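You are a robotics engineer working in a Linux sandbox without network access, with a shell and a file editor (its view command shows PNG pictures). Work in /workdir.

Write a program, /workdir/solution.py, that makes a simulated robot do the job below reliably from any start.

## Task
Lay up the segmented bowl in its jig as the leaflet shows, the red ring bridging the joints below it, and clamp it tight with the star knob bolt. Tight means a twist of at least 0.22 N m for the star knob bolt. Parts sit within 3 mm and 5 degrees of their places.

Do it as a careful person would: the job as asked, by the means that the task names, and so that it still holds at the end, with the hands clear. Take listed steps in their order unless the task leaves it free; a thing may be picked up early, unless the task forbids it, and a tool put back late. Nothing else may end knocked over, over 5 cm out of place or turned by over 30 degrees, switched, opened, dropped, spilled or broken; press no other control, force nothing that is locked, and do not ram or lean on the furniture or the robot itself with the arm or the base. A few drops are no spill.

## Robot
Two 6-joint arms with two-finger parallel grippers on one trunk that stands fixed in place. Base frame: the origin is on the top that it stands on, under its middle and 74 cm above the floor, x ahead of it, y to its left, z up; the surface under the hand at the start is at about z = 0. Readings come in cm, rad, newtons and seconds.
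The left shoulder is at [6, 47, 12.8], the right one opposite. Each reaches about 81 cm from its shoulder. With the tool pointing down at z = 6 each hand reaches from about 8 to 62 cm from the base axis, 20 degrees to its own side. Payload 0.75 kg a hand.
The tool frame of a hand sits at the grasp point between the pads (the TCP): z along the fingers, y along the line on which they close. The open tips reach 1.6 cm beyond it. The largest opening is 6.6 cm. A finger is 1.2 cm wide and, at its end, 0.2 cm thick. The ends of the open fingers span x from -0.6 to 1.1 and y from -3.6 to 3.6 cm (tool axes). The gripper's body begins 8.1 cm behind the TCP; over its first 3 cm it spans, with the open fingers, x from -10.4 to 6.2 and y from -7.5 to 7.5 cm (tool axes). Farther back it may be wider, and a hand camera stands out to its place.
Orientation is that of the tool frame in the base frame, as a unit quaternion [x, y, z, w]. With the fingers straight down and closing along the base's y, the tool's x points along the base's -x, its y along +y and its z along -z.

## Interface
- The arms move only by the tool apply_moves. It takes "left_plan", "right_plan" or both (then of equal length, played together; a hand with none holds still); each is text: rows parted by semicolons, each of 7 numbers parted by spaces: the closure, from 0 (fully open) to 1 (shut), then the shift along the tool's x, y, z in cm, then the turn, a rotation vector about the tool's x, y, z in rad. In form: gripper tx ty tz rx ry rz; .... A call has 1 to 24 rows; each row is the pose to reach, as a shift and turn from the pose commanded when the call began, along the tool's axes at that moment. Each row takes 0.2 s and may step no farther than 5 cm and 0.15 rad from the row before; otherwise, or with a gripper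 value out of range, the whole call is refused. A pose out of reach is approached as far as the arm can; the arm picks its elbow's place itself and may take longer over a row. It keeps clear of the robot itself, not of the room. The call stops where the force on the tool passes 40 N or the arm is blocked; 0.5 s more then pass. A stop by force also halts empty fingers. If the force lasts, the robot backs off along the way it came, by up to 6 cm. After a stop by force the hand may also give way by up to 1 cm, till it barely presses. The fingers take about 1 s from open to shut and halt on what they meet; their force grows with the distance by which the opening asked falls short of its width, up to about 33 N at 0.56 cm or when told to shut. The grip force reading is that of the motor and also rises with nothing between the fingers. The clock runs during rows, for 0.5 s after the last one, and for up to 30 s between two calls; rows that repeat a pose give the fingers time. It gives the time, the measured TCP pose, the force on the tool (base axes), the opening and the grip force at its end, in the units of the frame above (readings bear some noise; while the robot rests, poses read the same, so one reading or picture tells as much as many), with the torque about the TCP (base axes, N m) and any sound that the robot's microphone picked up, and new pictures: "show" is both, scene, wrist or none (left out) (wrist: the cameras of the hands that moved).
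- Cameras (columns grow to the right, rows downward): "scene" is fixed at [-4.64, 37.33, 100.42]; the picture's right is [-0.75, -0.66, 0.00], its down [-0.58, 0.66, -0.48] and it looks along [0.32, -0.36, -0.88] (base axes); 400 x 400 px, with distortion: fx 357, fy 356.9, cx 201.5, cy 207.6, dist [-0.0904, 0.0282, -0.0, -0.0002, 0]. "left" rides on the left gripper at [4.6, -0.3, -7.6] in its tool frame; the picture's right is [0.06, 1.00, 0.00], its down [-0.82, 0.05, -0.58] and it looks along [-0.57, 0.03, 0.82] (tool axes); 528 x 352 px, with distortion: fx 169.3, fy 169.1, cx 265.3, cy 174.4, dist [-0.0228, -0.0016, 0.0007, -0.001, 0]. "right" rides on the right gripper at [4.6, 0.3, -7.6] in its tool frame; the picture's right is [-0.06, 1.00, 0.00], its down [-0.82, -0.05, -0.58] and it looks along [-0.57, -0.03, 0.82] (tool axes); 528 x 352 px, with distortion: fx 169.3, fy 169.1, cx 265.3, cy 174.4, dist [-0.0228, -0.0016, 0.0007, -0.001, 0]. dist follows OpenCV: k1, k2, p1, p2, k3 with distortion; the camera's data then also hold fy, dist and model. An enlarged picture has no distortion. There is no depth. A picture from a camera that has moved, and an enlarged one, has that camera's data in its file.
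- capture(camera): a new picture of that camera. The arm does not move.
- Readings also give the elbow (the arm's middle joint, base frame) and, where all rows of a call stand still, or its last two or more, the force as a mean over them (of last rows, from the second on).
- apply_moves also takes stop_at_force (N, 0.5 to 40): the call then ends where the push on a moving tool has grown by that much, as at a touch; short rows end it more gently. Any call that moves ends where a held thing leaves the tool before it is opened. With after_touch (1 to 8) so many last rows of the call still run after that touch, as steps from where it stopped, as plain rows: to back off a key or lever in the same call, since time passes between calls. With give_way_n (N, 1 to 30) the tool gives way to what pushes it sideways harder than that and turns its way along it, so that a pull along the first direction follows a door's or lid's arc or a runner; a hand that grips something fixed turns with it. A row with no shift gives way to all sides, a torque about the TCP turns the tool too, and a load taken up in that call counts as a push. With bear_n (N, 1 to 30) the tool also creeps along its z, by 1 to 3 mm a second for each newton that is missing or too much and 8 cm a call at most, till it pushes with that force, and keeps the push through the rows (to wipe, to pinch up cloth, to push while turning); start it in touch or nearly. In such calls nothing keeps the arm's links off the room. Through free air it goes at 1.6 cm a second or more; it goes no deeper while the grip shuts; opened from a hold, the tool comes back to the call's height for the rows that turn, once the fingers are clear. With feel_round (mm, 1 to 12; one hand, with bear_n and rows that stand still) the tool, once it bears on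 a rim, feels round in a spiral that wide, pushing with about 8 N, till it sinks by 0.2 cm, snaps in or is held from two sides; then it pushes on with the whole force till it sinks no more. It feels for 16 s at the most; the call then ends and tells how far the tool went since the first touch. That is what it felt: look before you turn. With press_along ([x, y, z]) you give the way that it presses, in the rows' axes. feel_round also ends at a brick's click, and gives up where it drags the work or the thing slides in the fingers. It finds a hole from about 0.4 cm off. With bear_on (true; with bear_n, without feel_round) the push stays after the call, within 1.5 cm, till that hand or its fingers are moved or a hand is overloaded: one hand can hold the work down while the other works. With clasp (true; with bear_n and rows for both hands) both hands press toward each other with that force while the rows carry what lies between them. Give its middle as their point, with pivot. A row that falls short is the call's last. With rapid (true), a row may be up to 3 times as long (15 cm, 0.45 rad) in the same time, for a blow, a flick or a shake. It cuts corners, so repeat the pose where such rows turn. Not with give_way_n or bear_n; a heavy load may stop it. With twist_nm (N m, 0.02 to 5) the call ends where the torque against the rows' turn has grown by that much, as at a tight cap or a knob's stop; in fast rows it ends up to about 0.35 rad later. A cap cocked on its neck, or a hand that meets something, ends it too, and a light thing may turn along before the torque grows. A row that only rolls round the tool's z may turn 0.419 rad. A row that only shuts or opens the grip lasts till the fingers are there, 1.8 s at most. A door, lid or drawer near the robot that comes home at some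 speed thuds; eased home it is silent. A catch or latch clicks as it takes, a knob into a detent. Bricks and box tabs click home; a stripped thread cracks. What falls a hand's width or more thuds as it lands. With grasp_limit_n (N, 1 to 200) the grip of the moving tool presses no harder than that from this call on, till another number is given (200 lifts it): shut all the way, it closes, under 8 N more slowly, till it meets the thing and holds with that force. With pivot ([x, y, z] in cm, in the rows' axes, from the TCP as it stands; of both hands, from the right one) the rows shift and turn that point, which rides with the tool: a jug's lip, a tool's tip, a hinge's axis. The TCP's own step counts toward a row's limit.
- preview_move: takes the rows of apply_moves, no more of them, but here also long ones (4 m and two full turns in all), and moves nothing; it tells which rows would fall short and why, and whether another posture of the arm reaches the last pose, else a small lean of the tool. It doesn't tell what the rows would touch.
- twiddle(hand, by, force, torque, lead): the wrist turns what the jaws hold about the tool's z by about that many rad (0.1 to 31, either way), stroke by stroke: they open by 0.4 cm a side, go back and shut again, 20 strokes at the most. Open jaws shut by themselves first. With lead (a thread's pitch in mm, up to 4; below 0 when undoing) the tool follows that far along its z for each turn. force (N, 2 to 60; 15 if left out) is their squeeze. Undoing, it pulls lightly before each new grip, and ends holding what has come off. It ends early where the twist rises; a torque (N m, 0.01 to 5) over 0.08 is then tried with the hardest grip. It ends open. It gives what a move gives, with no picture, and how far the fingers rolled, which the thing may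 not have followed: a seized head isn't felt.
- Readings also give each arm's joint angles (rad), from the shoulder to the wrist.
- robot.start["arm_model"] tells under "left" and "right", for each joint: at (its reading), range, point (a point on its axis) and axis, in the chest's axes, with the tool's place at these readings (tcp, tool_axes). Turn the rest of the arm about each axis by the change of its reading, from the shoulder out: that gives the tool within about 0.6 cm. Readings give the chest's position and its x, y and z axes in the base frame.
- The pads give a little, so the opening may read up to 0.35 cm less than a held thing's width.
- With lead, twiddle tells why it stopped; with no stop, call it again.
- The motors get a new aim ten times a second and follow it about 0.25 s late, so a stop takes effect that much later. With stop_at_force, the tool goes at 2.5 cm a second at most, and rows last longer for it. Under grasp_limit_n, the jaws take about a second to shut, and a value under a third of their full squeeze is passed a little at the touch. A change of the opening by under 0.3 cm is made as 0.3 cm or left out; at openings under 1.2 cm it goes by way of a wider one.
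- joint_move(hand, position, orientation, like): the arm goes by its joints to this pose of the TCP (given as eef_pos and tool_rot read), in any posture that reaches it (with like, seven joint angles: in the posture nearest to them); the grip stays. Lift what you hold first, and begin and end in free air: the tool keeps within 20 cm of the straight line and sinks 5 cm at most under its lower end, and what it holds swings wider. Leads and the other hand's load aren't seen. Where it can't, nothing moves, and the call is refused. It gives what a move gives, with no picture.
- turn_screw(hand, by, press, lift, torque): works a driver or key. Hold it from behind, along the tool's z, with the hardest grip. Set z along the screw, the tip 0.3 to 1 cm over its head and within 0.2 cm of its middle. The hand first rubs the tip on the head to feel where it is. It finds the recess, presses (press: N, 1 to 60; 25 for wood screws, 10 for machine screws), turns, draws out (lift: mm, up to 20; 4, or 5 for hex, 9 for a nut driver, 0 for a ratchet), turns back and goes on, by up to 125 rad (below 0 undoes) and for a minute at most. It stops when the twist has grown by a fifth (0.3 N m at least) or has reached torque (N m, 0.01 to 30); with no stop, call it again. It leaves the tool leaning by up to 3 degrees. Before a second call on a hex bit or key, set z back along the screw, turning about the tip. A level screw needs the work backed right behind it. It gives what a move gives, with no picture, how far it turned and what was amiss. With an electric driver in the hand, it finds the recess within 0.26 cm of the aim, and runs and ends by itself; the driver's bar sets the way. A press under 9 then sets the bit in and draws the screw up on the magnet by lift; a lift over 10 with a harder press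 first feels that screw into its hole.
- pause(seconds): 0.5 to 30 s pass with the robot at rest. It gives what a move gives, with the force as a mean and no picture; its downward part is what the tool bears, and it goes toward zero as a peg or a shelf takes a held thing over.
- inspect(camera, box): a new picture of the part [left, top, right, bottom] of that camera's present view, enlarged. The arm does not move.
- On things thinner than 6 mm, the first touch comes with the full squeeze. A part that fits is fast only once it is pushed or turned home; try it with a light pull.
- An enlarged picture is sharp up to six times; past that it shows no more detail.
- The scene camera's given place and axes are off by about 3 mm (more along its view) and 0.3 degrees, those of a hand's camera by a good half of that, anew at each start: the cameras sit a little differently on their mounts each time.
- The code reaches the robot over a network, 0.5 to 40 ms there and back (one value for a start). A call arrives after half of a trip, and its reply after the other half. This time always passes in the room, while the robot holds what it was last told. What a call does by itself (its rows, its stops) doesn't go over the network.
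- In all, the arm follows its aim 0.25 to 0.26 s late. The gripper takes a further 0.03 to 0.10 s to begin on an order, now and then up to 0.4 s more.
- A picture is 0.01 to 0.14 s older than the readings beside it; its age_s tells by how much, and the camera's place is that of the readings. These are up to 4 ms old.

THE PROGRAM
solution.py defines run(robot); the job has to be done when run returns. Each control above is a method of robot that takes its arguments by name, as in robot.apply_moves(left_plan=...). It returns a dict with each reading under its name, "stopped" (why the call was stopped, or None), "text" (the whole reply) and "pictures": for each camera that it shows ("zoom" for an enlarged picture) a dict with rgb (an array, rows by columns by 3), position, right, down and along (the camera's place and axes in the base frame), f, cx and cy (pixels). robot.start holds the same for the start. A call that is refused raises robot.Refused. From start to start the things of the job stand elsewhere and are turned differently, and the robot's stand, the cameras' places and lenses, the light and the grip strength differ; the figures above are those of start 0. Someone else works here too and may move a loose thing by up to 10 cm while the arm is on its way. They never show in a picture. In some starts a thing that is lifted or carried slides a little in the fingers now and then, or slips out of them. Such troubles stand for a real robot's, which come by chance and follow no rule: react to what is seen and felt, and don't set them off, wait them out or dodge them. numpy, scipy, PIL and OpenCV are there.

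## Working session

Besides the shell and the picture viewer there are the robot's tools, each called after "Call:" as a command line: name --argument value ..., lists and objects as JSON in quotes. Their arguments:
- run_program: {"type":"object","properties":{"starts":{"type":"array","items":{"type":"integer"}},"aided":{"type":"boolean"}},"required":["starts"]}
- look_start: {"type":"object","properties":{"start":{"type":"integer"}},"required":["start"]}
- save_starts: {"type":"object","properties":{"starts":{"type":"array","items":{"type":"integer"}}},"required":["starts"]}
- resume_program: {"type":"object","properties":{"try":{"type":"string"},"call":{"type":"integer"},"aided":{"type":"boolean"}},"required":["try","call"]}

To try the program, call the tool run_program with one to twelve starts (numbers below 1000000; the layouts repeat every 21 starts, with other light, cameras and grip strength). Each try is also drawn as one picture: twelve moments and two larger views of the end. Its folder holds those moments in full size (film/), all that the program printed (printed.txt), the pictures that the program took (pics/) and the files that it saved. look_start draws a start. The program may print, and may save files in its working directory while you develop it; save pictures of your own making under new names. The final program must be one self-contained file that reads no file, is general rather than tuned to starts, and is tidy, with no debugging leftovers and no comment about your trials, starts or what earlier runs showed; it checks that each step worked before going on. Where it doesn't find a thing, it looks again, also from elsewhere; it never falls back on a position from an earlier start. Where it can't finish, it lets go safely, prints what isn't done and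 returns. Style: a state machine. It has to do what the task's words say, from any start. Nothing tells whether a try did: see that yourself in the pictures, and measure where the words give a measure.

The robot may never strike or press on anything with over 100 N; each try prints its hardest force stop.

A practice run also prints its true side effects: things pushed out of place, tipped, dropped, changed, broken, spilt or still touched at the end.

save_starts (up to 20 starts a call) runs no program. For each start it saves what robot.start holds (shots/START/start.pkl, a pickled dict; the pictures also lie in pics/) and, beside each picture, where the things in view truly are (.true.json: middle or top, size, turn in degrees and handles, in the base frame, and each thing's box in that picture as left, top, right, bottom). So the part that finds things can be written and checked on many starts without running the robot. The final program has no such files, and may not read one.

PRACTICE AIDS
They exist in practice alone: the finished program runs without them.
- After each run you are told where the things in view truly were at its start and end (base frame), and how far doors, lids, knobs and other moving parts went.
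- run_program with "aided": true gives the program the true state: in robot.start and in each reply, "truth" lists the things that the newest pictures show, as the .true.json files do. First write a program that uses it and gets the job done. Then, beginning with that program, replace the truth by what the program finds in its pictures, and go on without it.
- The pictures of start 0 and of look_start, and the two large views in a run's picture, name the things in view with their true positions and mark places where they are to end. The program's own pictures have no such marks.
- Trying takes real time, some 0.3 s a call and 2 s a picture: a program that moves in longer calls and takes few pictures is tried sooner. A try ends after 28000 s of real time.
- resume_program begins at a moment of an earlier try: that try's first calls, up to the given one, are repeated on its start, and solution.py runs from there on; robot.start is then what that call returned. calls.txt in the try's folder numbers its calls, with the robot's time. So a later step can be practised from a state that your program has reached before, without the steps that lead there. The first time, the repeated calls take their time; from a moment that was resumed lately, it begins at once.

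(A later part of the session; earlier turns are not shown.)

```bash
cd /workdir && cat src/5_world.py && cat dev/t24.py dev/sim.py dev/logwrap.py build.sh
```

```text
# -------------------------------------------------------------------------------------------- world

TABLE_AHEAD, TABLE_BEHIND, TABLE_ASIDE, LEAFLET_AHEAD = 39.5, 38.0, 61.0, 20.5
ROBOT_FEET = [((0, 0), 5.0), ((6, 47), 10.5), ((6, -47), 10.5)]
FINGER_BOX = (180, 95, 350, 235)
PROBE = Shape().cylinder(5, 0, 1.5).coloured_at(polygon(0.5, 8), 1.5)


def kinds_of(tint):
    """The kinds of thing that can have this tint."""
    redder, yellower, lighter = tint
    if redder > 0.4:
        return ["red"]
    kinds = ["dark", "foot"] if lighter < 0.58 and redder > 0.05 else []
    if lighter > 0.25 and redder + yellower > 0.2:
        kinds.append("block")
    if lighter > 0.58:
        kinds += ["pale", "spacer"] if redder + yellower < 0.25 else ["pale"]
    return kinds


class World:
    """What is known of the bench. The jig's place, as the scene camera shows it, is the datum."""

    def __init__(self, link):
        self.link, self.jig, self.leaflet = link, None, None
        self.things, self.lost, self.unseen = [], [], []

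    def all(self):
        return [self.jig, self.leaflet, *self.things]

    def of_kind(self, kind):
        return [thing for thing in self.things if thing.kind == kind]

    def occupant(self, slot):
        return next((thing for thing in self.things if thing.slot is slot), None)

    def missing(self):
        return WANTED - Counter(thing.kind for thing in self.things)

    def on_table(self, points, margin=0.0):
        """Which points lie over the open part of the table."""
        x, y, _ = np.moveaxis(points - self.jig.place, -1, 0)
        free = (x < TABLE_AHEAD - 1 - margin) & (x > margin - TABLE_BEHIND) & (abs(y) < TABLE_ASIDE - 1 - margin)
        x, y, _ = np.moveaxis(points - self.leaflet.place, -1, 0)
        free &= (x < -margin) | (abs(y) > 21 + margin)
        for centre, radius in ROBOT_FEET:
            free &= norm(points[..., :2] - centre, axis=-1) > radius + margin
        return free

    def forget_views(self):
        """Counts the whole table as not yet seen from a hand."""
        spots = self.jig.place + list(itertools.product((-24, -9, 6, 21), range(-49, 50, 14), [0]))
        self.unseen = list(spots[self.on_table(spots)])

    def picture(self, arm=None, box=None):
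        """A new view from a hand's camera, or else the scene camera, enlarged if a box is given."""
        camera = arm.name if arm else "scene"
        if box is None:
            return View(self.link.call("capture", camera=camera)["pictures"][camera], arm)
        return View(self.link.call("inspect", camera=camera, box=[int(v) for v in box])["pictures"]["zoom"], arm)

    def enlarge(self, view, centre, half):
        """A new, enlarged view of the square of table round this point, or None if it is out of view."""
        box = view.box(extrude(polygon(half * np.sqrt(2), 4, EIGHTH) + centre[:2], 0, 3))
        return self.picture(view.arm, box) if min(box[2:] - box[:2]) > 15 else None

    def find_jig(self):
        """Finds the jig, and the leaflet behind it, with the scene camera."""
        view = self.picture()
        ground = view.plan(RIM)
        near = (abs(ground[..., 0] - 30) < 22) & (abs(ground[..., 1]) < 35)
        bright = np.uint8(near & (view.light > np.median(view.light[near]) + 0.6))
        merit, jig = max((view.match("jig", seed, 7) for seed in view.seeds(bright, RIM, 4)),
                         key=lambda found: found[0], default=(0, None))
        close = merit > 0.5 and self.enlarge(view, jig.place, 14)
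        if not close:
            return None
        _, jig = close.match("jig", jig.place, 1.5)
        if (close.fit([jig], reaches=(10, 6, 4, 3, 2))[0] or 0) < 0.4:
            return None
        self.jig = Thing("jig", level(*jig.place, wrap(yaw_of(jig.pose), EIGHTH)), FIXED)
        self.leaflet = Thing("leaflet", self.jig.pose @ shift(LEAFLET_AHEAD), spread(1.5, 1.5, 0, 0, 0, 0.02))
        view.fit([self.leaflet], reaches=(8, 6, 4, 3))
        return view

    def scan(self, view):
        """Goes over the whole table in enlarged pieces of the scene camera's view."""
        for x, y in itertools.product((-17, 13), (-45, -15, 15, 45)):
            piece = self.enlarge(view, self.jig.place + [x, y, 0], 18)
            if piece:
                self.discover(piece)

    def look(self, arm, held=None, box=None):
        """Takes a hand's picture, and corrects both the arm and the places of the things by it."""
        view = self.picture(arm, box)
        things = [t for t in (self.jig, *self.things) if t is not held and view.scale(t.place) > 3.5]
        before = [thing.pose for thing in things]
        if held:
            held.pose = view.tool @ held.in_hand
        view.support = dict(zip(things, view.fit(things, [self.leaflet, *[held] * bool(held)], camera=True)))
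        for thing, old in zip(things, before):
            if (view.support[thing] or 0) < 0.45:
                thing.pose = old
        if max(filter(None, view.support.values()), default=0) > 0.55:
            arm.learn(view.pose, view.doubt)
        else:
            view.pose, view.doubt = arm.camera()
        return view

    def confirm(self, view, thing):
        """Tells whether a close view shows the thing where it should lie, or else well enough nearby."""
        def is_there(support):
            return support > 0.6 and (thing.astray or support + view.standout(thing)[0] / 2 > 1)

        there = is_there(view.support.get(thing) or 0)
        if not there and not thing.astray:
            start = view.match(thing.kind, thing.place, 2.5)[1].pose
            there = is_there(view.best_fit(thing, [start], reaches=(4, 3, 2)) - 0.2)
        thing.merit = 1.0
        self.discover(view)
        if not there:
            self.lose(thing)
        return there

    def lose(self, thing):
        if thing in self.things:
            self.things.remove(thing)
            self.lost.append(thing)

    def review(self, views, things):
        """Sees anew how these parts sit in the jig. One that does not show there counts as lost."""
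        for thing in things:
            others, before, thing.doubt = [t for t in self.all() if t is not thing], thing.pose, SET_DOWN
            clear = [view for view in views if len(view.visible_edges([thing], others)[0][0]) > 30]
            if clear and max(view.best_fit(thing, [thing.pose, before], others) for view in clear) < 0.55:
                thing.pose = before
                self.lose(thing)
            thing.doubt = FIXED

    def weigh_up(self, view, held):
        """Finds how the held thing lies between the fingers. Tells whether it could."""
        axes = np.kron(np.eye(2), view.tool[:3, :3])
        held.doubt = axes @ GRIPPED @ axes.T
        slides = itertools.product((0, 0.25, -0.25), (0, 0.6), (0, 0.6, -0.6))
        starts = [view.tool @ shift(x, 0, z) @ turn(Y * angle) @ held.in_hand for angle, z, x in slides]
        found = view.best_fit(held, starts) > 0.5
        if found:
            held.in_hand = inv(view.tool) @ held.pose
        return found

    def sight_bolt(self, view, bolt, starts):
        """Fits the upright bolt closely, with the lobes of its knob. Tells whether it was found."""
        star = Thing("bolt", bolt.pose, spread(0.2, 0.2, 0.3, 0.02, 0.02, 0.15), STAR_BOLT)
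        starts = [start @ turn(Z * phase * DEG) for start in starts for phase in range(0, 60, 10)]
        found = view.best_fit(star, starts, self.of_kind("foot") + self.of_kind("spacer"), (12, 9, 6, 4, 3, 2)) > 0.68
        if found:
            bolt.pose = star.pose @ turn(-Z * yaw_of(inv(bolt.pose) @ star.pose))
        return found

    def sight_knob(self, arm, bolt):
        """Finds how high the bolt stands in the stack. Tells whether it stands there at all."""
        view = self.look(arm)
        view = self.look(arm, box=view.box(apply(self.jig.pose, extrude(polygon(3.5, 8), STACK - 1, STACK + 4)), 15))
        return self.sight_bolt(view, bolt, [self.jig.pose @ shift(z=CLAMPED + z) for z in np.arange(-0.1, 1.3, 0.22)])

    def sight_fingers(self, arm):
        """Corrects the camera's seat on the hand by where it sees the fingertips. Tells if it did."""
        view = self.picture(arm, FINGER_BOX)
        view.blind[:] = 0
        tips = Thing("fingertips", view.tool, spread(0.3, 0.3, 0.3, 0.002, 0.002, 0.002), fingertip_shape(view.opening))
        starts = [view.tool @ shift(*offset) for offset in itertools.product((0, -0.25, 0.25), repeat=3)]
        found = view.best_fit(tips, starts, reaches=(16, 12, 8, 5, 3, 2)) > 0.75
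        if found:
            arm.remount(inv(tips.pose) @ view.pose)
        return found

    def discover(self, view):
        """Adds the things that the view shows on the table, and that are not known or not as well."""
        ground = view.plan(1.5)
        table = np.uint8(self.on_table(ground) & (view.blind == 0))
        if view.arm:
            table &= norm(ground - view.eye, axis=-1) < 50
            self.unseen = [spot for spot in self.unseen if norm(spot - view.eye) > 42
                           or not view.shows(spot + extrude(polygon(9, 8), 0, 2), self.leaflet.solids()).all()]
        for thing in self.all():
            if thing.merit > 0.85:
                view.paint(table, thing)
        if table.sum() < 2000:
            return
        warmer, lighter = relief(view.warmth, table, 0.2), relief(view.light, table, 0.45)
        patches = table & np.uint8(warmer + 0.4 * lighter.clip(0) > 0.2)
        for seed in view.seeds(patches, 1.5, 1.5):
            kinds = kinds_of(view.tint(Thing("foot", level(*seed[:2], 0, 0), shape=PROBE)))
            self.admit(view, patches, [view.match(kind, seed, 5 if kind == "foot" else 2.5) for kind in kinds])
        if not any(bolt.merit > 0.75 for bolt in self.of_kind("bolt")):
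            patches = table & np.uint8(lighter < -0.2)
            for seed in itertools.islice(view.seeds(patches, 2, 1.0), 12):
                self.admit(view, patches, [view.match("bolt", seed, 1.25)])

    def admit(self, view, patches, matches):
        """Takes the best of these matches as a thing, if it is good and no better one lies there."""
        things = [thing for merit, thing in matches if merit > 0.5 and self.appraise(view, thing)]
        best = max(things, key=lambda thing: thing.merit, default=None)
        if best:
            view.paint(patches, best)
            rivals = [t for t in self.things if overlap(t, best) or t.kind == best.kind and WANTED[t.kind] == 1]
            if all(rival.merit < best.merit for rival in rivals):
                self.things = [thing for thing in self.things if thing not in rivals] + [best]

    def appraise(self, view, thing):
        """Fits a thing on the table to the view, and tells whether it is really there."""
        view.fit([thing], reaches=(4, 3, 2))
        thing.merit = view.standout(thing)[0] * self.on_table(thing.place, 2.5)
        if thing.kind == "bolt":
            return thing.merit > 0.65
        return thing.merit > 0.72 and thing.kind in kinds_of(view.tint(thing))


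def relief(channel, table, mottle):
    """How far each pixel's value lies above that of the table round it."""
    channel = channel - np.median(channel[table > 0])
    weight = np.float32(table * (np.abs(channel) < mottle))
    total, count = (cv2.blur(cv2.blur(image, (61, 61)), (61, 61)) for image in (channel * weight, weight))
    return channel - total / (count + 1e-3)


def overlap(thing, other, margin=1.0):
    """Whether two things would take up the same room."""
    return any(outside(planes, a.corners().mean(axis=0)) < margin for a, b in ((thing, other), (other, thing))
               for planes in b.solids())



# Parts that have fallen or were knocked can lie anyhow. Several views vote on which bits of the room
# hold the part's colour, and the poses that gather the most votes are fitted to the edges.

VOXEL = 0.4
UPS = unit(np.array([(np.sin(tilt) * x, np.sin(tilt) * y, np.cos(tilt)) for tilt in np.arange(0, 121, 15) * DEG
                     for x, y in polygon(1, max(1, 4 * round(6 * np.sin(tilt))))]))
TILTS = [rot(unit(np.cross(up, Z)) * np.arccos(up[2])) for up in UPS]
ATTITUDES = np.array([rot(Z * yaw) @ tilt for yaw in np.arange(0, 360, 15) * DEG for tilt in TILTS])
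SAME_COLOUR = [{"red"}, {"dark", "foot"}, {"pale", "block"}, {"spacer", "jig", "bolt"}]


def may_be(kind, red, green, blue):
    """Which colours, given as logarithms against the table's, a face of this kind can have."""
    redder, yellower = red - green, green - blue
    if kind == "red":
        return redder > 0.43
    if kind in ("dark", "foot"):
        return (redder > np.maximum(0.13, 0.8 * yellower)) & (redder < 0.45) & (green < 0.58)
    if kind == "pale":
        return (redder < 0.25) & (red - blue > 0.12) & ((green > 0.55) | (yellower > np.maximum(0.16, 1.2 * redder)))
    return (red - blue < 0.15) & (green > 0.4 if kind == "spacer" else abs(green) > 0.2)


def votes_of(world, view, kind, points):
    """For each point: 1 where the view shows this kind's colour and nothing known explains it, 0 where
    something does or the point is not in view, and -1 where it shows another colour."""
    ground = view.plan(0)
    table = np.uint8(world.on_table(ground) & (view.blind == 0))
    unexplained = np.ones_like(table)
    for thing in world.all():
        view.paint(table, thing)
        if any({kind, thing.kind} <= group for group in SAME_COLOUR) or thing is world.leaflet:
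            view.paint(unexplained, thing, 0)
    colour = view.colour - np.median(view.colour[table > 0], axis=0)
    votes = np.where(may_be(kind, *np.moveaxis(colour, -1, 0)), unexplained, -1.0)
    pixels = view.project(points)
    return sample(np.float32(votes), pixels) * view.open_to(pixels)


def likely_poses(world, views, kind, near):
    """The poses near this place in which a thing of this kind gathers the most votes."""
    corner, counts = np.r_[near[:2] - 18, -6], np.int32(np.array([36, 36, 21]) / VOXEL)
    points = corner + VOXEL * np.moveaxis(np.indices(counts), 0, -1)
    room = (points[..., 2] > 0) & world.on_table(points) & (abs(points - corner - [18, 18, 8]) < [15, 15, 9]).all(axis=-1)
    for thing in (world.jig, *world.things):
        for planes in thing.solids():
            box = room & ((points > thing.corners().min(axis=0)) & (points < thing.corners().max(axis=0))).all(axis=-1)
            room[box] = outside(planes, points[box]) > -0.1
    votes = np.full(counts, -1.5, np.float32)
    votes[room] = np.mean([votes_of(world, view, kind, points[room]) for view in views], axis=0)
    bulk = SHAPES[kind].filling()
    middle = bulk.mean(axis=0)
    centres = np.argsort(gaussian_filter(votes.clip(0), 0.3 * bulk.std(axis=0).max() / VOXEL + 1), axis=None)[-500:]
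    found = []
    for axes in ATTITUDES:
        offsets = np.int32(np.round((bulk - middle) @ axes.T / VOXEL)) @ [counts[1] * counts[2], counts[2], 1]
        merits = votes.take(centres[:, None] + offsets, mode="clip").mean(axis=1)
        found.append((merits.max(), pose(axes, points.reshape(-1, 3)[centres[merits.argmax()]] - axes @ middle)))
    return [frame for merit, frame in sorted(found, key=lambda item: -item[0])[:120] if merit > 0]


def find_stray(world, views, kind, near):
    """A thing of this kind that lies anyhow near this place and is not yet known, or None."""
    others = [thing for thing in (world.jig, *world.things) if norm((thing.place - near)[:2]) < 25]
    strays = [Thing(kind, frame, ASTRAY) for frame in likely_poses(world, views, kind, near)]
    for reaches, kept in (((5, 3, 2), 15), ((4, 3, 2), 15), ((2,), 15)):
        for stray in strays:
            stray.merit = np.mean([view.fit([stray], others, reaches)[0] or 0.4 for view in views])
        strays = sorted(strays, key=lambda stray: -stray.merit)[:kept]
    return next((stray for stray in strays if stray.merit > 0.72 and not any(overlap(stray, t, -0.3) for t in others)), None)
# offline planner check on all saved layouts (true part places, jig from the start picture)
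from common import *
from sim import Sim
for s in map(int,sys.argv[1:]):
    R=Sim(s); J=Job(R); W=J.world
    v=W.find_jig()
    if v is None: print(s,'no jig'); continue
    W.things=truth(s); J.steps=leaflet_steps(W.jig); t0=time.time(); out=[]; worst=0
    for t in W.things: t.merit=1
    try:
      while True:
        st=J.choose()
        if st!=J.approach:
            if st==J.search:
                step=next(p for p in J.steps if not all(map(J.is_filled,p))); 
                if step[0].kind in('spacer','bolt','foot'): break
                for sl in step:
                    if not J.is_filled(sl): t=Thing(sl.kind,sl.pose); t.slot=sl; W.things.append(t); out.append('?')
                continue
            break
        m=J.move; J.busy=m.arm; lean=np.arccos(-(m.source@inv(m.grasp.in_hand))[2,2])/DEG
        out.append(f"{m.thing.kind[0]}{m.arm.name[0].upper()}{lean:.0f}"+('' if m.slot else f"{m.grasp.use[:2] if m.grasp.use=='slide' else ''}*{m.thing.place[0]:.0f},{m.thing.place[1]:.0f}>{m.target[0,3]:.0f},{m.target[1,3]:.0f}")); m.thing.pose=m.target; m.thing.slot=m.slot
        if len(out)>40: break
    except Trouble as e: out.append(str(e))
    print(s,W.jig.place[:2].round(),round(time.time()-t0),' '.join(out))
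    if 'brought' in out[-1]:
        P=J.planner; sl=[x for p in J.steps for x in p if not J.is_filled(x)][0]; t=[t for t in W.of_kind(sl.kind) if not t.slot][0]; print(t.place,[(a.name,round(np.sqrt(g.cost)*40),round(c,1)) for (a,g),(c,_) in P.picks(t).items()],sl.pose[:3,3],[(a.name,round(np.sqrt(g.cost)*40),round(c,1)) for (a,g),(c,_) in P.seats(sl).items()])
# kinematic stand-in that only returns start pictures: catches plain bugs before a real run
from common import *
class Sim:
    Refused=KeyError
    def __init__(s,n):
        s.start=pickle.load(open(f'/workdir/shots/{n}/start.pkl','rb')); s.r=dict(s.start); l=Link(s); s.a={h:Arm(l,h) for h in('left','right')}; s.cmd={h:a.chain(a.joints())[0] for h,a in s.a.items()}; s.log=[]; s.rows=0
    def put(s,h,T):
        a=s.a[h]; q=a.solve(T); q0=a.joints() if not hasattr(a,'q') else a.q; lo=q-a.lead(q,np.ones(6)); hi=q-a.lead(q,-np.ones(6)); a.q=q=np.clip(q0,lo,hi); s.cmd[h]=T; T=a.chain(q)[0]
        s.r[h+'_eef_pos']=T[:3,3]; s.r[h+'_tool_rot']=Rotation.from_matrix(T[:3,:3]).as_quat(); s.r[h+'_joint angles']=np.insert(q*a.signs,2,0)
    def apply_moves(s,**k):
        for h in s.a:
            if h+'_plan' in k:
                C=s.cmd[h]; rows=k[h+'_plan'].split(';'); assert len(rows)<=24; s.rows+=len(rows)
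                for r in rows:
                    v=np.array(r.split(),float); T=C@pose(rot(v[4:]),v[1:4]); d=difference(T,s.cmd[h]); assert norm(d[:3])<5 and norm(d[3:])<.15,d; s.put(h,T); s.r[h+'_grip_width']=6.6*(1-v[0])
        return dict(s.r,pictures={})
    def joint_move(s,hand,position,orientation,like): s.put(hand,pose(Rotation.from_quat(orientation).as_matrix(),position)); return dict(s.r)
    def capture(s,camera): return {'pictures':s.start['pictures']}
    def inspect(s,camera,box): return {'pictures':{'zoom':s.start['pictures'][camera]}}


import pickle, time, traceback
class Watchdog(BaseException): pass
T0=time.time()
class Logged:
    def __init__(s,r): s.r=r; s.start=r.start; s.Refused=r.Refused; s.log=[('start',{},dict(r.start))]
    def __getattr__(s,n):
        def f(**kw):
            t=time.time()
            if t-T0>2100 or len(s.log)>1100: raise Watchdog('watchdog')
            try: r=getattr(s.r,n)(**kw)
            except s.Refused as e: s.log.append((n,kw,{'refused':str(e)})); raise
            s.log.append((n,kw,dict(r,wall=(t,time.time())))); return r
        return f
_run=run
def run(robot):
    L=Logged(robot)
    try: _run(L)
    except (Exception,Watchdog): print(traceback.format_exc()[-900:])
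    finally: pickle.dump(L.log,open('log.pkl','wb'))
#!/bin/bash
# build.sh files... -> solution.py
cd /workdir; cat "$@" > solution.py; python -c "import ast;ast.parse(open('solution.py').read())" && wc -l solution.py
```

```bash
cd /workdir && cat src/1_geometry.py src/2_arm.py
```

```text
"""Lays up the segmented bowl in its jig and clamps it with the star knob bolt.

The job is a state machine (class Job). Lengths are in cm and angles in rad. A pose is a 4 x 4 matrix
in the base frame; a small motion is a shift and a rotation vector, six numbers in base axes.
"""
import contextlib
import copy
import itertools
from collections import Counter, namedtuple

import cv2
import numpy as np
from numpy.linalg import inv, norm
from scipy.linalg import block_diag
from scipy.ndimage import gaussian_filter
from scipy.optimize import linear_sum_assignment
from scipy.spatial import ConvexHull
from scipy.spatial.transform import Rotation

# ---------------------------------------------------------------------------------------- geometry

X, Y, Z = np.eye(3)
DEG = np.pi / 180
EIGHTH = np.pi / 4


def rot(vector):
    return cv2.Rodrigues(np.asarray(vector, float))[0]


def rotvec(matrix):
    return Rotation.from_matrix(matrix).as_rotvec()


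def pose(axes, place=(0, 0, 0)):
    result = np.eye(4)
    result[:3, :3], result[:3, 3] = axes, place
    return result


def shift(x=0.0, y=0.0, z=0.0):
    return pose(np.eye(3), (x, y, z))


def turn(vector):
    return pose(rot(vector))


def level(x, y, z, yaw):
    return pose(rot(Z * yaw), (x, y, z))


def yaw_of(frame):
    return np.arctan2(frame[1, 0], frame[0, 0])


def wrap(angle, period=2 * np.pi):
    return (angle + period / 2) % period - period / 2


def apply(frame, points):
    return np.asarray(points) @ frame[:3, :3].T + frame[:3, 3]


def difference(goal, start):
    """The small motion that takes start to goal."""
    return np.r_[goal[:3, 3] - start[:3, 3], rotvec(goal[:3, :3] @ start[:3, :3].T)]


def nudge(frame, motion):
    return pose(rot(motion[3:]) @ frame[:3, :3], frame[:3, 3] + motion[:3])


def lever(offset):
    """Carries a small motion over to a point that lies at this offset on the same body."""
    result = np.eye(6)
    result[:3, 3:] = np.cross(np.eye(3), offset).T
    return result


def spread(*deviations):
    """The covariance of a small motion."""
    return np.diag(np.square(deviations) + 1e-10)


def unit(vectors):
    return vectors / np.maximum(norm(vectors, axis=-1, keepdims=True), 1e-9)


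def polygon(radius, corners, phase=0.0):
    angles = phase + 2 * np.pi * np.arange(corners) / corners
    return radius * np.c_[np.cos(angles), np.sin(angles)]


def extrude(outline, low, high):
    return np.array([(x, y, z) for z in (low, high) for x, y in outline])


def hull(points):
    """The planes (normal, offset) that bound these points, as rows."""
    return np.unique(ConvexHull(points).equations.round(6), axis=0)


def outside(planes, points):
    """How far each point lies outside a hull at least; below zero, it lies inside."""
    return (points @ planes[:, :3].T + planes[:, 3]).max(axis=-1)


DOWN = pose(np.diag([-1.0, 1.0, -1.0]))


# --------------------------------------------------------------------------------------------- arms

UPPER_ARM, ELBOW_BEND, FOREARM, HAND = 30.587, 0.1959, 30.0, 19.975
JOINTS = [0, 1, 3, 4, 5, 6]
FLANGE = np.array([[0.0, 0.0, 1.0], [0.0, 1.0, 0.0], [-1.0, 0.0, 0.0]])
FULL_OPENING = 6.6
ROW_STEP, ROW_TURN, ROW_ROLL, ROWS = 4.0, 0.135, 0.4, 24

# Spread of what the motors do not tell: joint offsets, joint gains, sag, link lengths, the place of
# the arm's foot and the seat of the hand. RIPPLE is what is left over at any one posture.
ERROR_SPREAD = np.r_[[0.02] * 3, [0.035] * 3, [0.006] * 6, [0.004] * 3, [0.1] * 2,
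                     1.0, 1.0, 0.3, 0.003, 0.003, [0.12] * 3, [0.005] * 3]
RIPPLE = np.r_[[0.08] * 3, [0.0025] * 3]


class Trouble(Exception):
    """A step did not work."""


class Stopped(Trouble):
    """A move ended early."""


class Link:
    """Passes calls on to the robot and keeps the newest readings."""

    def __init__(self, robot):
        self.robot, self.readings = robot, robot.start

    def call(self, name, **arguments):
        try:
            reply = getattr(self.robot, name)(**arguments)
        except self.robot.Refused as refusal:
            raise Trouble(f"{name} was refused: {refusal}") from refusal
        if "left_eef_pos" in reply:
            self.readings = reply
        return reply


class Arm:
    """One arm. Poses are true ones: the arm learns from its camera how far its motors are off."""

    def __init__(self, link, name):
        self.link, self.name = link, name
        self.side = -1 if name == "left" else 1
        self.signs = np.array([self.side, 1, 1, self.side, 1, self.side])
        model = link.readings["arm_model"][name]
        self.shoulder = np.add(model["point"][1], link.readings["chest position"])
        self.limits = np.array(model["range"])[JOINTS]
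        self.mount = inv(self.read_pose()) @ camera_pose(link.readings["pictures"][name])
        self.errors, self.doubt = np.zeros(len(ERROR_SPREAD)), np.diag(ERROR_SPREAD ** 2)
        self.ripple = np.zeros(6)
        self.command, self.in_step = self.joints(), False
        self.drag = np.zeros((2, 6))
        self.opening = FULL_OPENING

    # Readings

    def reading(self, key):
        return self.link.readings[f"{self.name}_{key}"]

    def width(self):
        return self.reading("grip_width")

    def read_pose(self):
        return pose(Rotation.from_quat(self.reading("tool_rot")).as_matrix(), self.reading("eef_pos"))

    def joints(self):
        """The motors' angles, refined by the finer reading of the tool's pose."""
        coarse = np.array(self.reading("joint angles"))[JOINTS] * self.signs
        tool, jacobian, _ = self.chain(coarse)
        weight = np.r_[[0.07] * 3, [1.0] * 3]
        system = np.vstack([jacobian * weight[:, None], np.eye(6)])
        misfit = np.r_[difference(self.read_pose(), tool) * weight, np.zeros(6)]
        return coarse + np.linalg.lstsq(system, misfit, rcond=None)[0]

    def tool(self):
        return self.forward(self.joints())[0]

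    # Kinematics

    def chain(self, q):
        """The tool's nominal pose, its Jacobian, and a point on each joint's axis."""
        waist = rot(Z * q[0])
        fore = waist @ rot(Y * (q[1] + q[2] - np.pi / 2))
        rolled = fore @ rot(X * q[3])
        hand = rolled @ rot(Y * q[4]) @ rot(X * q[5])
        elbow = self.shoulder + waist @ rot(Y * (q[1] + ELBOW_BEND)) @ Z * UPPER_ARM
        wrist = elbow + fore[:, 0] * FOREARM
        tool = pose(hand @ FLANGE, wrist + hand[:, 0] * HAND)
        axes = np.array([Z, waist[:, 1], waist[:, 1], fore[:, 0], rolled[:, 1], hand[:, 0]])
        points = np.array([self.shoulder, self.shoulder, elbow, wrist, wrist, wrist])
        return tool, np.vstack([np.cross(axes, tool[:3, 3] - points).T, axes.T]), points

    def solve(self, tool):
        """Nominal joint angles for a pose (elbow up, wrist bent down), or None beyond reach."""
        wrist = tool[:3, 3] - HAND * tool[:3, 2] - self.shoulder
        span = norm(wrist)
        if not 15 < span < UPPER_ARM + FOREARM - 0.2:
            return None
        at_shoulder = np.arccos((UPPER_ARM ** 2 + span ** 2 - FOREARM ** 2) / (2 * UPPER_ARM * span))
        at_elbow = np.arccos((span ** 2 - UPPER_ARM ** 2 - FOREARM ** 2) / (2 * UPPER_ARM * FOREARM))
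        waist = np.arctan2(wrist[1], wrist[0])
        shoulder = np.arccos(wrist[2] / span) - at_shoulder - ELBOW_BEND
        elbow = at_elbow + ELBOW_BEND
        rest = (rot(Z * waist) @ rot(Y * (shoulder + elbow - np.pi / 2))).T @ tool[:3, :3] @ FLANGE.T
        return np.array([waist, shoulder, elbow, np.arctan2(rest[1, 0], -rest[2, 0]),
                         np.arccos(np.clip(rest[0, 0], -1, 1)), np.arctan2(rest[0, 1], rest[0, 2])])

    def loads(self, q):
        """The lever of the hand's weight about each joint."""
        tool, jacobian, _ = self.chain(q)
        return (lever(-10 * tool[:3, 2]) @ jacobian)[2]

    def forward(self, q):
        """The true pose at these motor angles, and how it depends on each of the arm's errors."""
        tool, jacobian, points = self.chain(q + self.errors[:6])
        links = np.c_[unit(points[2:4] - points[1:3]), np.zeros((2, 3))].T
        effect = np.hstack([jacobian, jacobian * (q - [0.7 * self.side, 0.4, 1, 0, 1.6, 0]),
                            (jacobian * (self.loads(q) - [0, -42, -28, 0, 0, 0]) / 10)[:, [1, 2, 4]], links,
                            lever(tool[:3, 3] - self.shoulder)[:, :5], np.kron(np.eye(2), tool[:3, :3])])
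        return nudge(tool, effect[:, 6:] @ self.errors[6:] + self.ripple), effect

    def inverse(self, goal):
        """The motor angles that truly bring the tool to this pose."""
        q = self.solve(goal)
        if q is None:
            raise Trouble(f"the {self.name} arm cannot reach the pose")
        q = q - self.errors[:6]
        for _ in range(4):
            tool, effect = self.forward(q)
            q = q + np.clip(np.linalg.solve(effect[:, :6], difference(goal, tool)), -0.1, 0.1)
        return q

    # Calibration

    def camera(self):
        """Where the camera should be, and the covariance of that."""
        self.ripple = np.zeros(6)
        tool, effect = self.forward(self.joints())
        camera = tool @ self.mount
        carry = lever(camera[:3, 3] - tool[:3, 3])
        return camera, carry @ (effect @ self.doubt @ effect.T + np.diag(RIPPLE ** 2)) @ carry.T

    def learn(self, camera, covariance):
        """Takes in where a picture showed the camera to be (a Kalman update)."""
        q, seen = self.joints(), camera @ inv(self.mount)
        self.ripple = np.zeros(6)
        tool, effect = self.forward(q)
        carry = lever(seen[:3, 3] - camera[:3, 3])
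        expected = effect @ self.doubt @ effect.T + np.diag(RIPPLE ** 2)
        gain = self.doubt @ effect.T @ inv(expected)
        self.errors = self.errors + gain @ difference(seen, tool)
        self.doubt = self.doubt - gain @ (expected - carry @ covariance @ carry.T) @ gain.T
        self.ripple = difference(seen, self.forward(q)[0])

    def remount(self, mount):
        """Takes a better seat of the camera on the hand, and leaves the camera where it is."""
        self.errors[-6:] += difference(self.mount @ inv(mount), np.eye(4))
        self.mount = mount

    # Motion

    def lead(self, q, direction):
        """How far the command must lie from the wanted angles to overcome weight and friction."""
        loads = self.loads(q)
        friction = [2.4, 1.2, 7.0, 2.4, 3.2, 2.1] + np.abs(loads) * [0, 0.25, 0, 0.2, 0.2, 0]
        weight = loads * [0, 0.38, 0.29, 0.3, 0.3, 0]
        return (weight + direction * friction) / 1000 + np.where(direction > 0, *self.drag)

    def steps(self, start, goal, stretch=1.0):
        """Joint angles from start to goal, each a row's step from the last."""
        travel = np.abs(goal - start) @ [58, 58, 48, 20, 20, 0]
        samples = [self.chain(q)[0] for q in np.linspace(start, goal, 2 + int(travel / 12))]
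        moves = np.array([difference(b, a) for a, b in zip(samples, samples[1:])])
        rows = max(norm(moves[:, :3], axis=1).max() / ROW_STEP, norm(moves[:, 3:], axis=1).max() / ROW_TURN)
        return list(np.linspace(start, goal, 1 + max(1, int(np.ceil(rows * len(moves) / stretch))))[1:])

    def rows(self, path):
        """The text of rows that lead through these commanded angles."""
        origin = inv(self.chain(self.command)[0])
        moves = [origin @ self.chain(q)[0] for q in path]
        closure = 1 - self.opening / FULL_OPENING
        return ";".join(" ".join(f"{v:.5f}" for v in np.r_[closure, m[:3, 3], rotvec(m[:3, :3])]) for m in moves)

    def send(self, commands, **options):
        for first in range(0, len(commands), ROWS):
            part = commands[first:first + ROWS]
            reply = self.link.call("apply_moves", **{f"{self.name}_plan": self.rows(part)}, **options)
            self.command = part[-1]
            fault = reply["stopped"] or next((f"{k}: {reply[k]}" for k in reply if "out of reach" in k), None)
            if fault:
                self.lose_step()
                raise Stopped(f"the {self.name} arm stopped ({fault})")

    def follow(self, path, **options):
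        """Drives the motors through these angles, and returns how each of them moved last."""
        here = self.joints()
        targets = []
        for goal in path:
            targets += self.steps(targets[-1] if targets else here, goal)
        commands, direction = [self.command], np.zeros(6)
        for target in ease([here] + targets):
            moving = np.abs(target - here) > np.where(direction * (target - here) > 0, 0, 0.0005)
            direction = np.where(moving, np.sign(target - here), direction)
            here = np.where(moving, target, here)
            command = np.where(moving, target + self.lead(target, direction), commands[-1])
            commands += self.steps(commands[-1], command, 1.08)
        self.send(commands[1:], **options)
        return direction

    def arrive(self, path):
        """Follows a path that ends in free air, and learns from the miss how the joints drag."""
        direction = self.follow(path)
        miss = path[-1] - self.joints()
        if np.abs(miss).max() > 0.05:
            raise Trouble(f"something holds the {self.name} arm back")
        self.drag += 0.3 * np.clip(miss, -0.006, 0.006) * [direction > 0, direction < 0]

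    def line(self, *goals):
        """Joint angles along straight lines from the tool through these poses."""
        path, here = [], self.tool()
        for goal in goals:
            motion = difference(goal, here)
            count = int(np.ceil(max(norm(motion[:3]) / 2.5, norm(motion[3:]) / 0.1, 1e-6)))
            path += [self.inverse(nudge(here, motion * (i + 1) / count)) for i in range(count)]
            here = goal
        return path

    def settle(self, goal, tolerance, point=(0, 0, 0)):
        """Goes straight to a pose in free air and corrects till this point of the tool is there."""
        for _ in range(5):
            self.arrive(self.line(goal))
            tool = self.tool()
            miss = norm(apply(goal, point) - apply(tool, point))
            if miss < tolerance and norm(difference(goal, tool)[3:]) < tolerance / 5:
                return
        if miss > 3 * tolerance:
            raise Trouble(f"the {self.name} arm does not come to rest where it should")

    def roll(self, angle, **options):
        """Turns the last joint alone to this angle, and tells whether it got there."""
        rows = 1 + int(abs(angle - self.command[5]) / ROW_ROLL)
        try:
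            self.send(list(np.linspace(self.command, np.r_[self.command[:5], angle], rows + 1)[1:]), **options)
        except Stopped:
            return False
        return True

    def roll_centre(self):
        """The point of the tool that stays in place while the hand rolls."""
        q = self.joints()
        return (inv(self.forward(q)[0]) @ self.forward(q + np.eye(6)[5] * np.pi)[0])[:3, 3] / 2

    def set_opening(self, opening, **options):
        """Moves the fingers alone, and returns the width between them."""
        self.opening = opening
        self.send([self.command], **options)
        return self.width()

    def lose_step(self):
        """Notes that the robot has set the commanded pose to the measured one."""
        self.command, self.in_step = self.joints(), False

    def fall_in_step(self):
        """Sets the commanded pose outright, in free air, so that it is known exactly again."""
        tool = self.chain(self.command)[0]
        self.link.call("joint_move", hand=self.name, position=tool[:3, 3].tolist(),
                       orientation=Rotation.from_matrix(tool[:3, :3]).as_quat().tolist(),
                       like=np.insert(self.command * self.signs, 2, 0).tolist())
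        self.in_step = True


def ease(path):
    """Retimes a path so that it slows down toward its end."""
    left = np.r_[0, 0.06, 0.24, 0.6, 1.2, np.arange(2, len(path))]
    times = len(path) - 1 - left[left < len(path) - 1][::-1]
    return np.array([np.interp(times, np.arange(len(path)), angles) for angles in np.transpose(path)]).T


def camera_pose(picture):
    axes = np.array([picture["right"], picture["down"], picture["along"]]).T
    return pose(Rotation.from_matrix(axes).as_matrix(), picture["position"])
```

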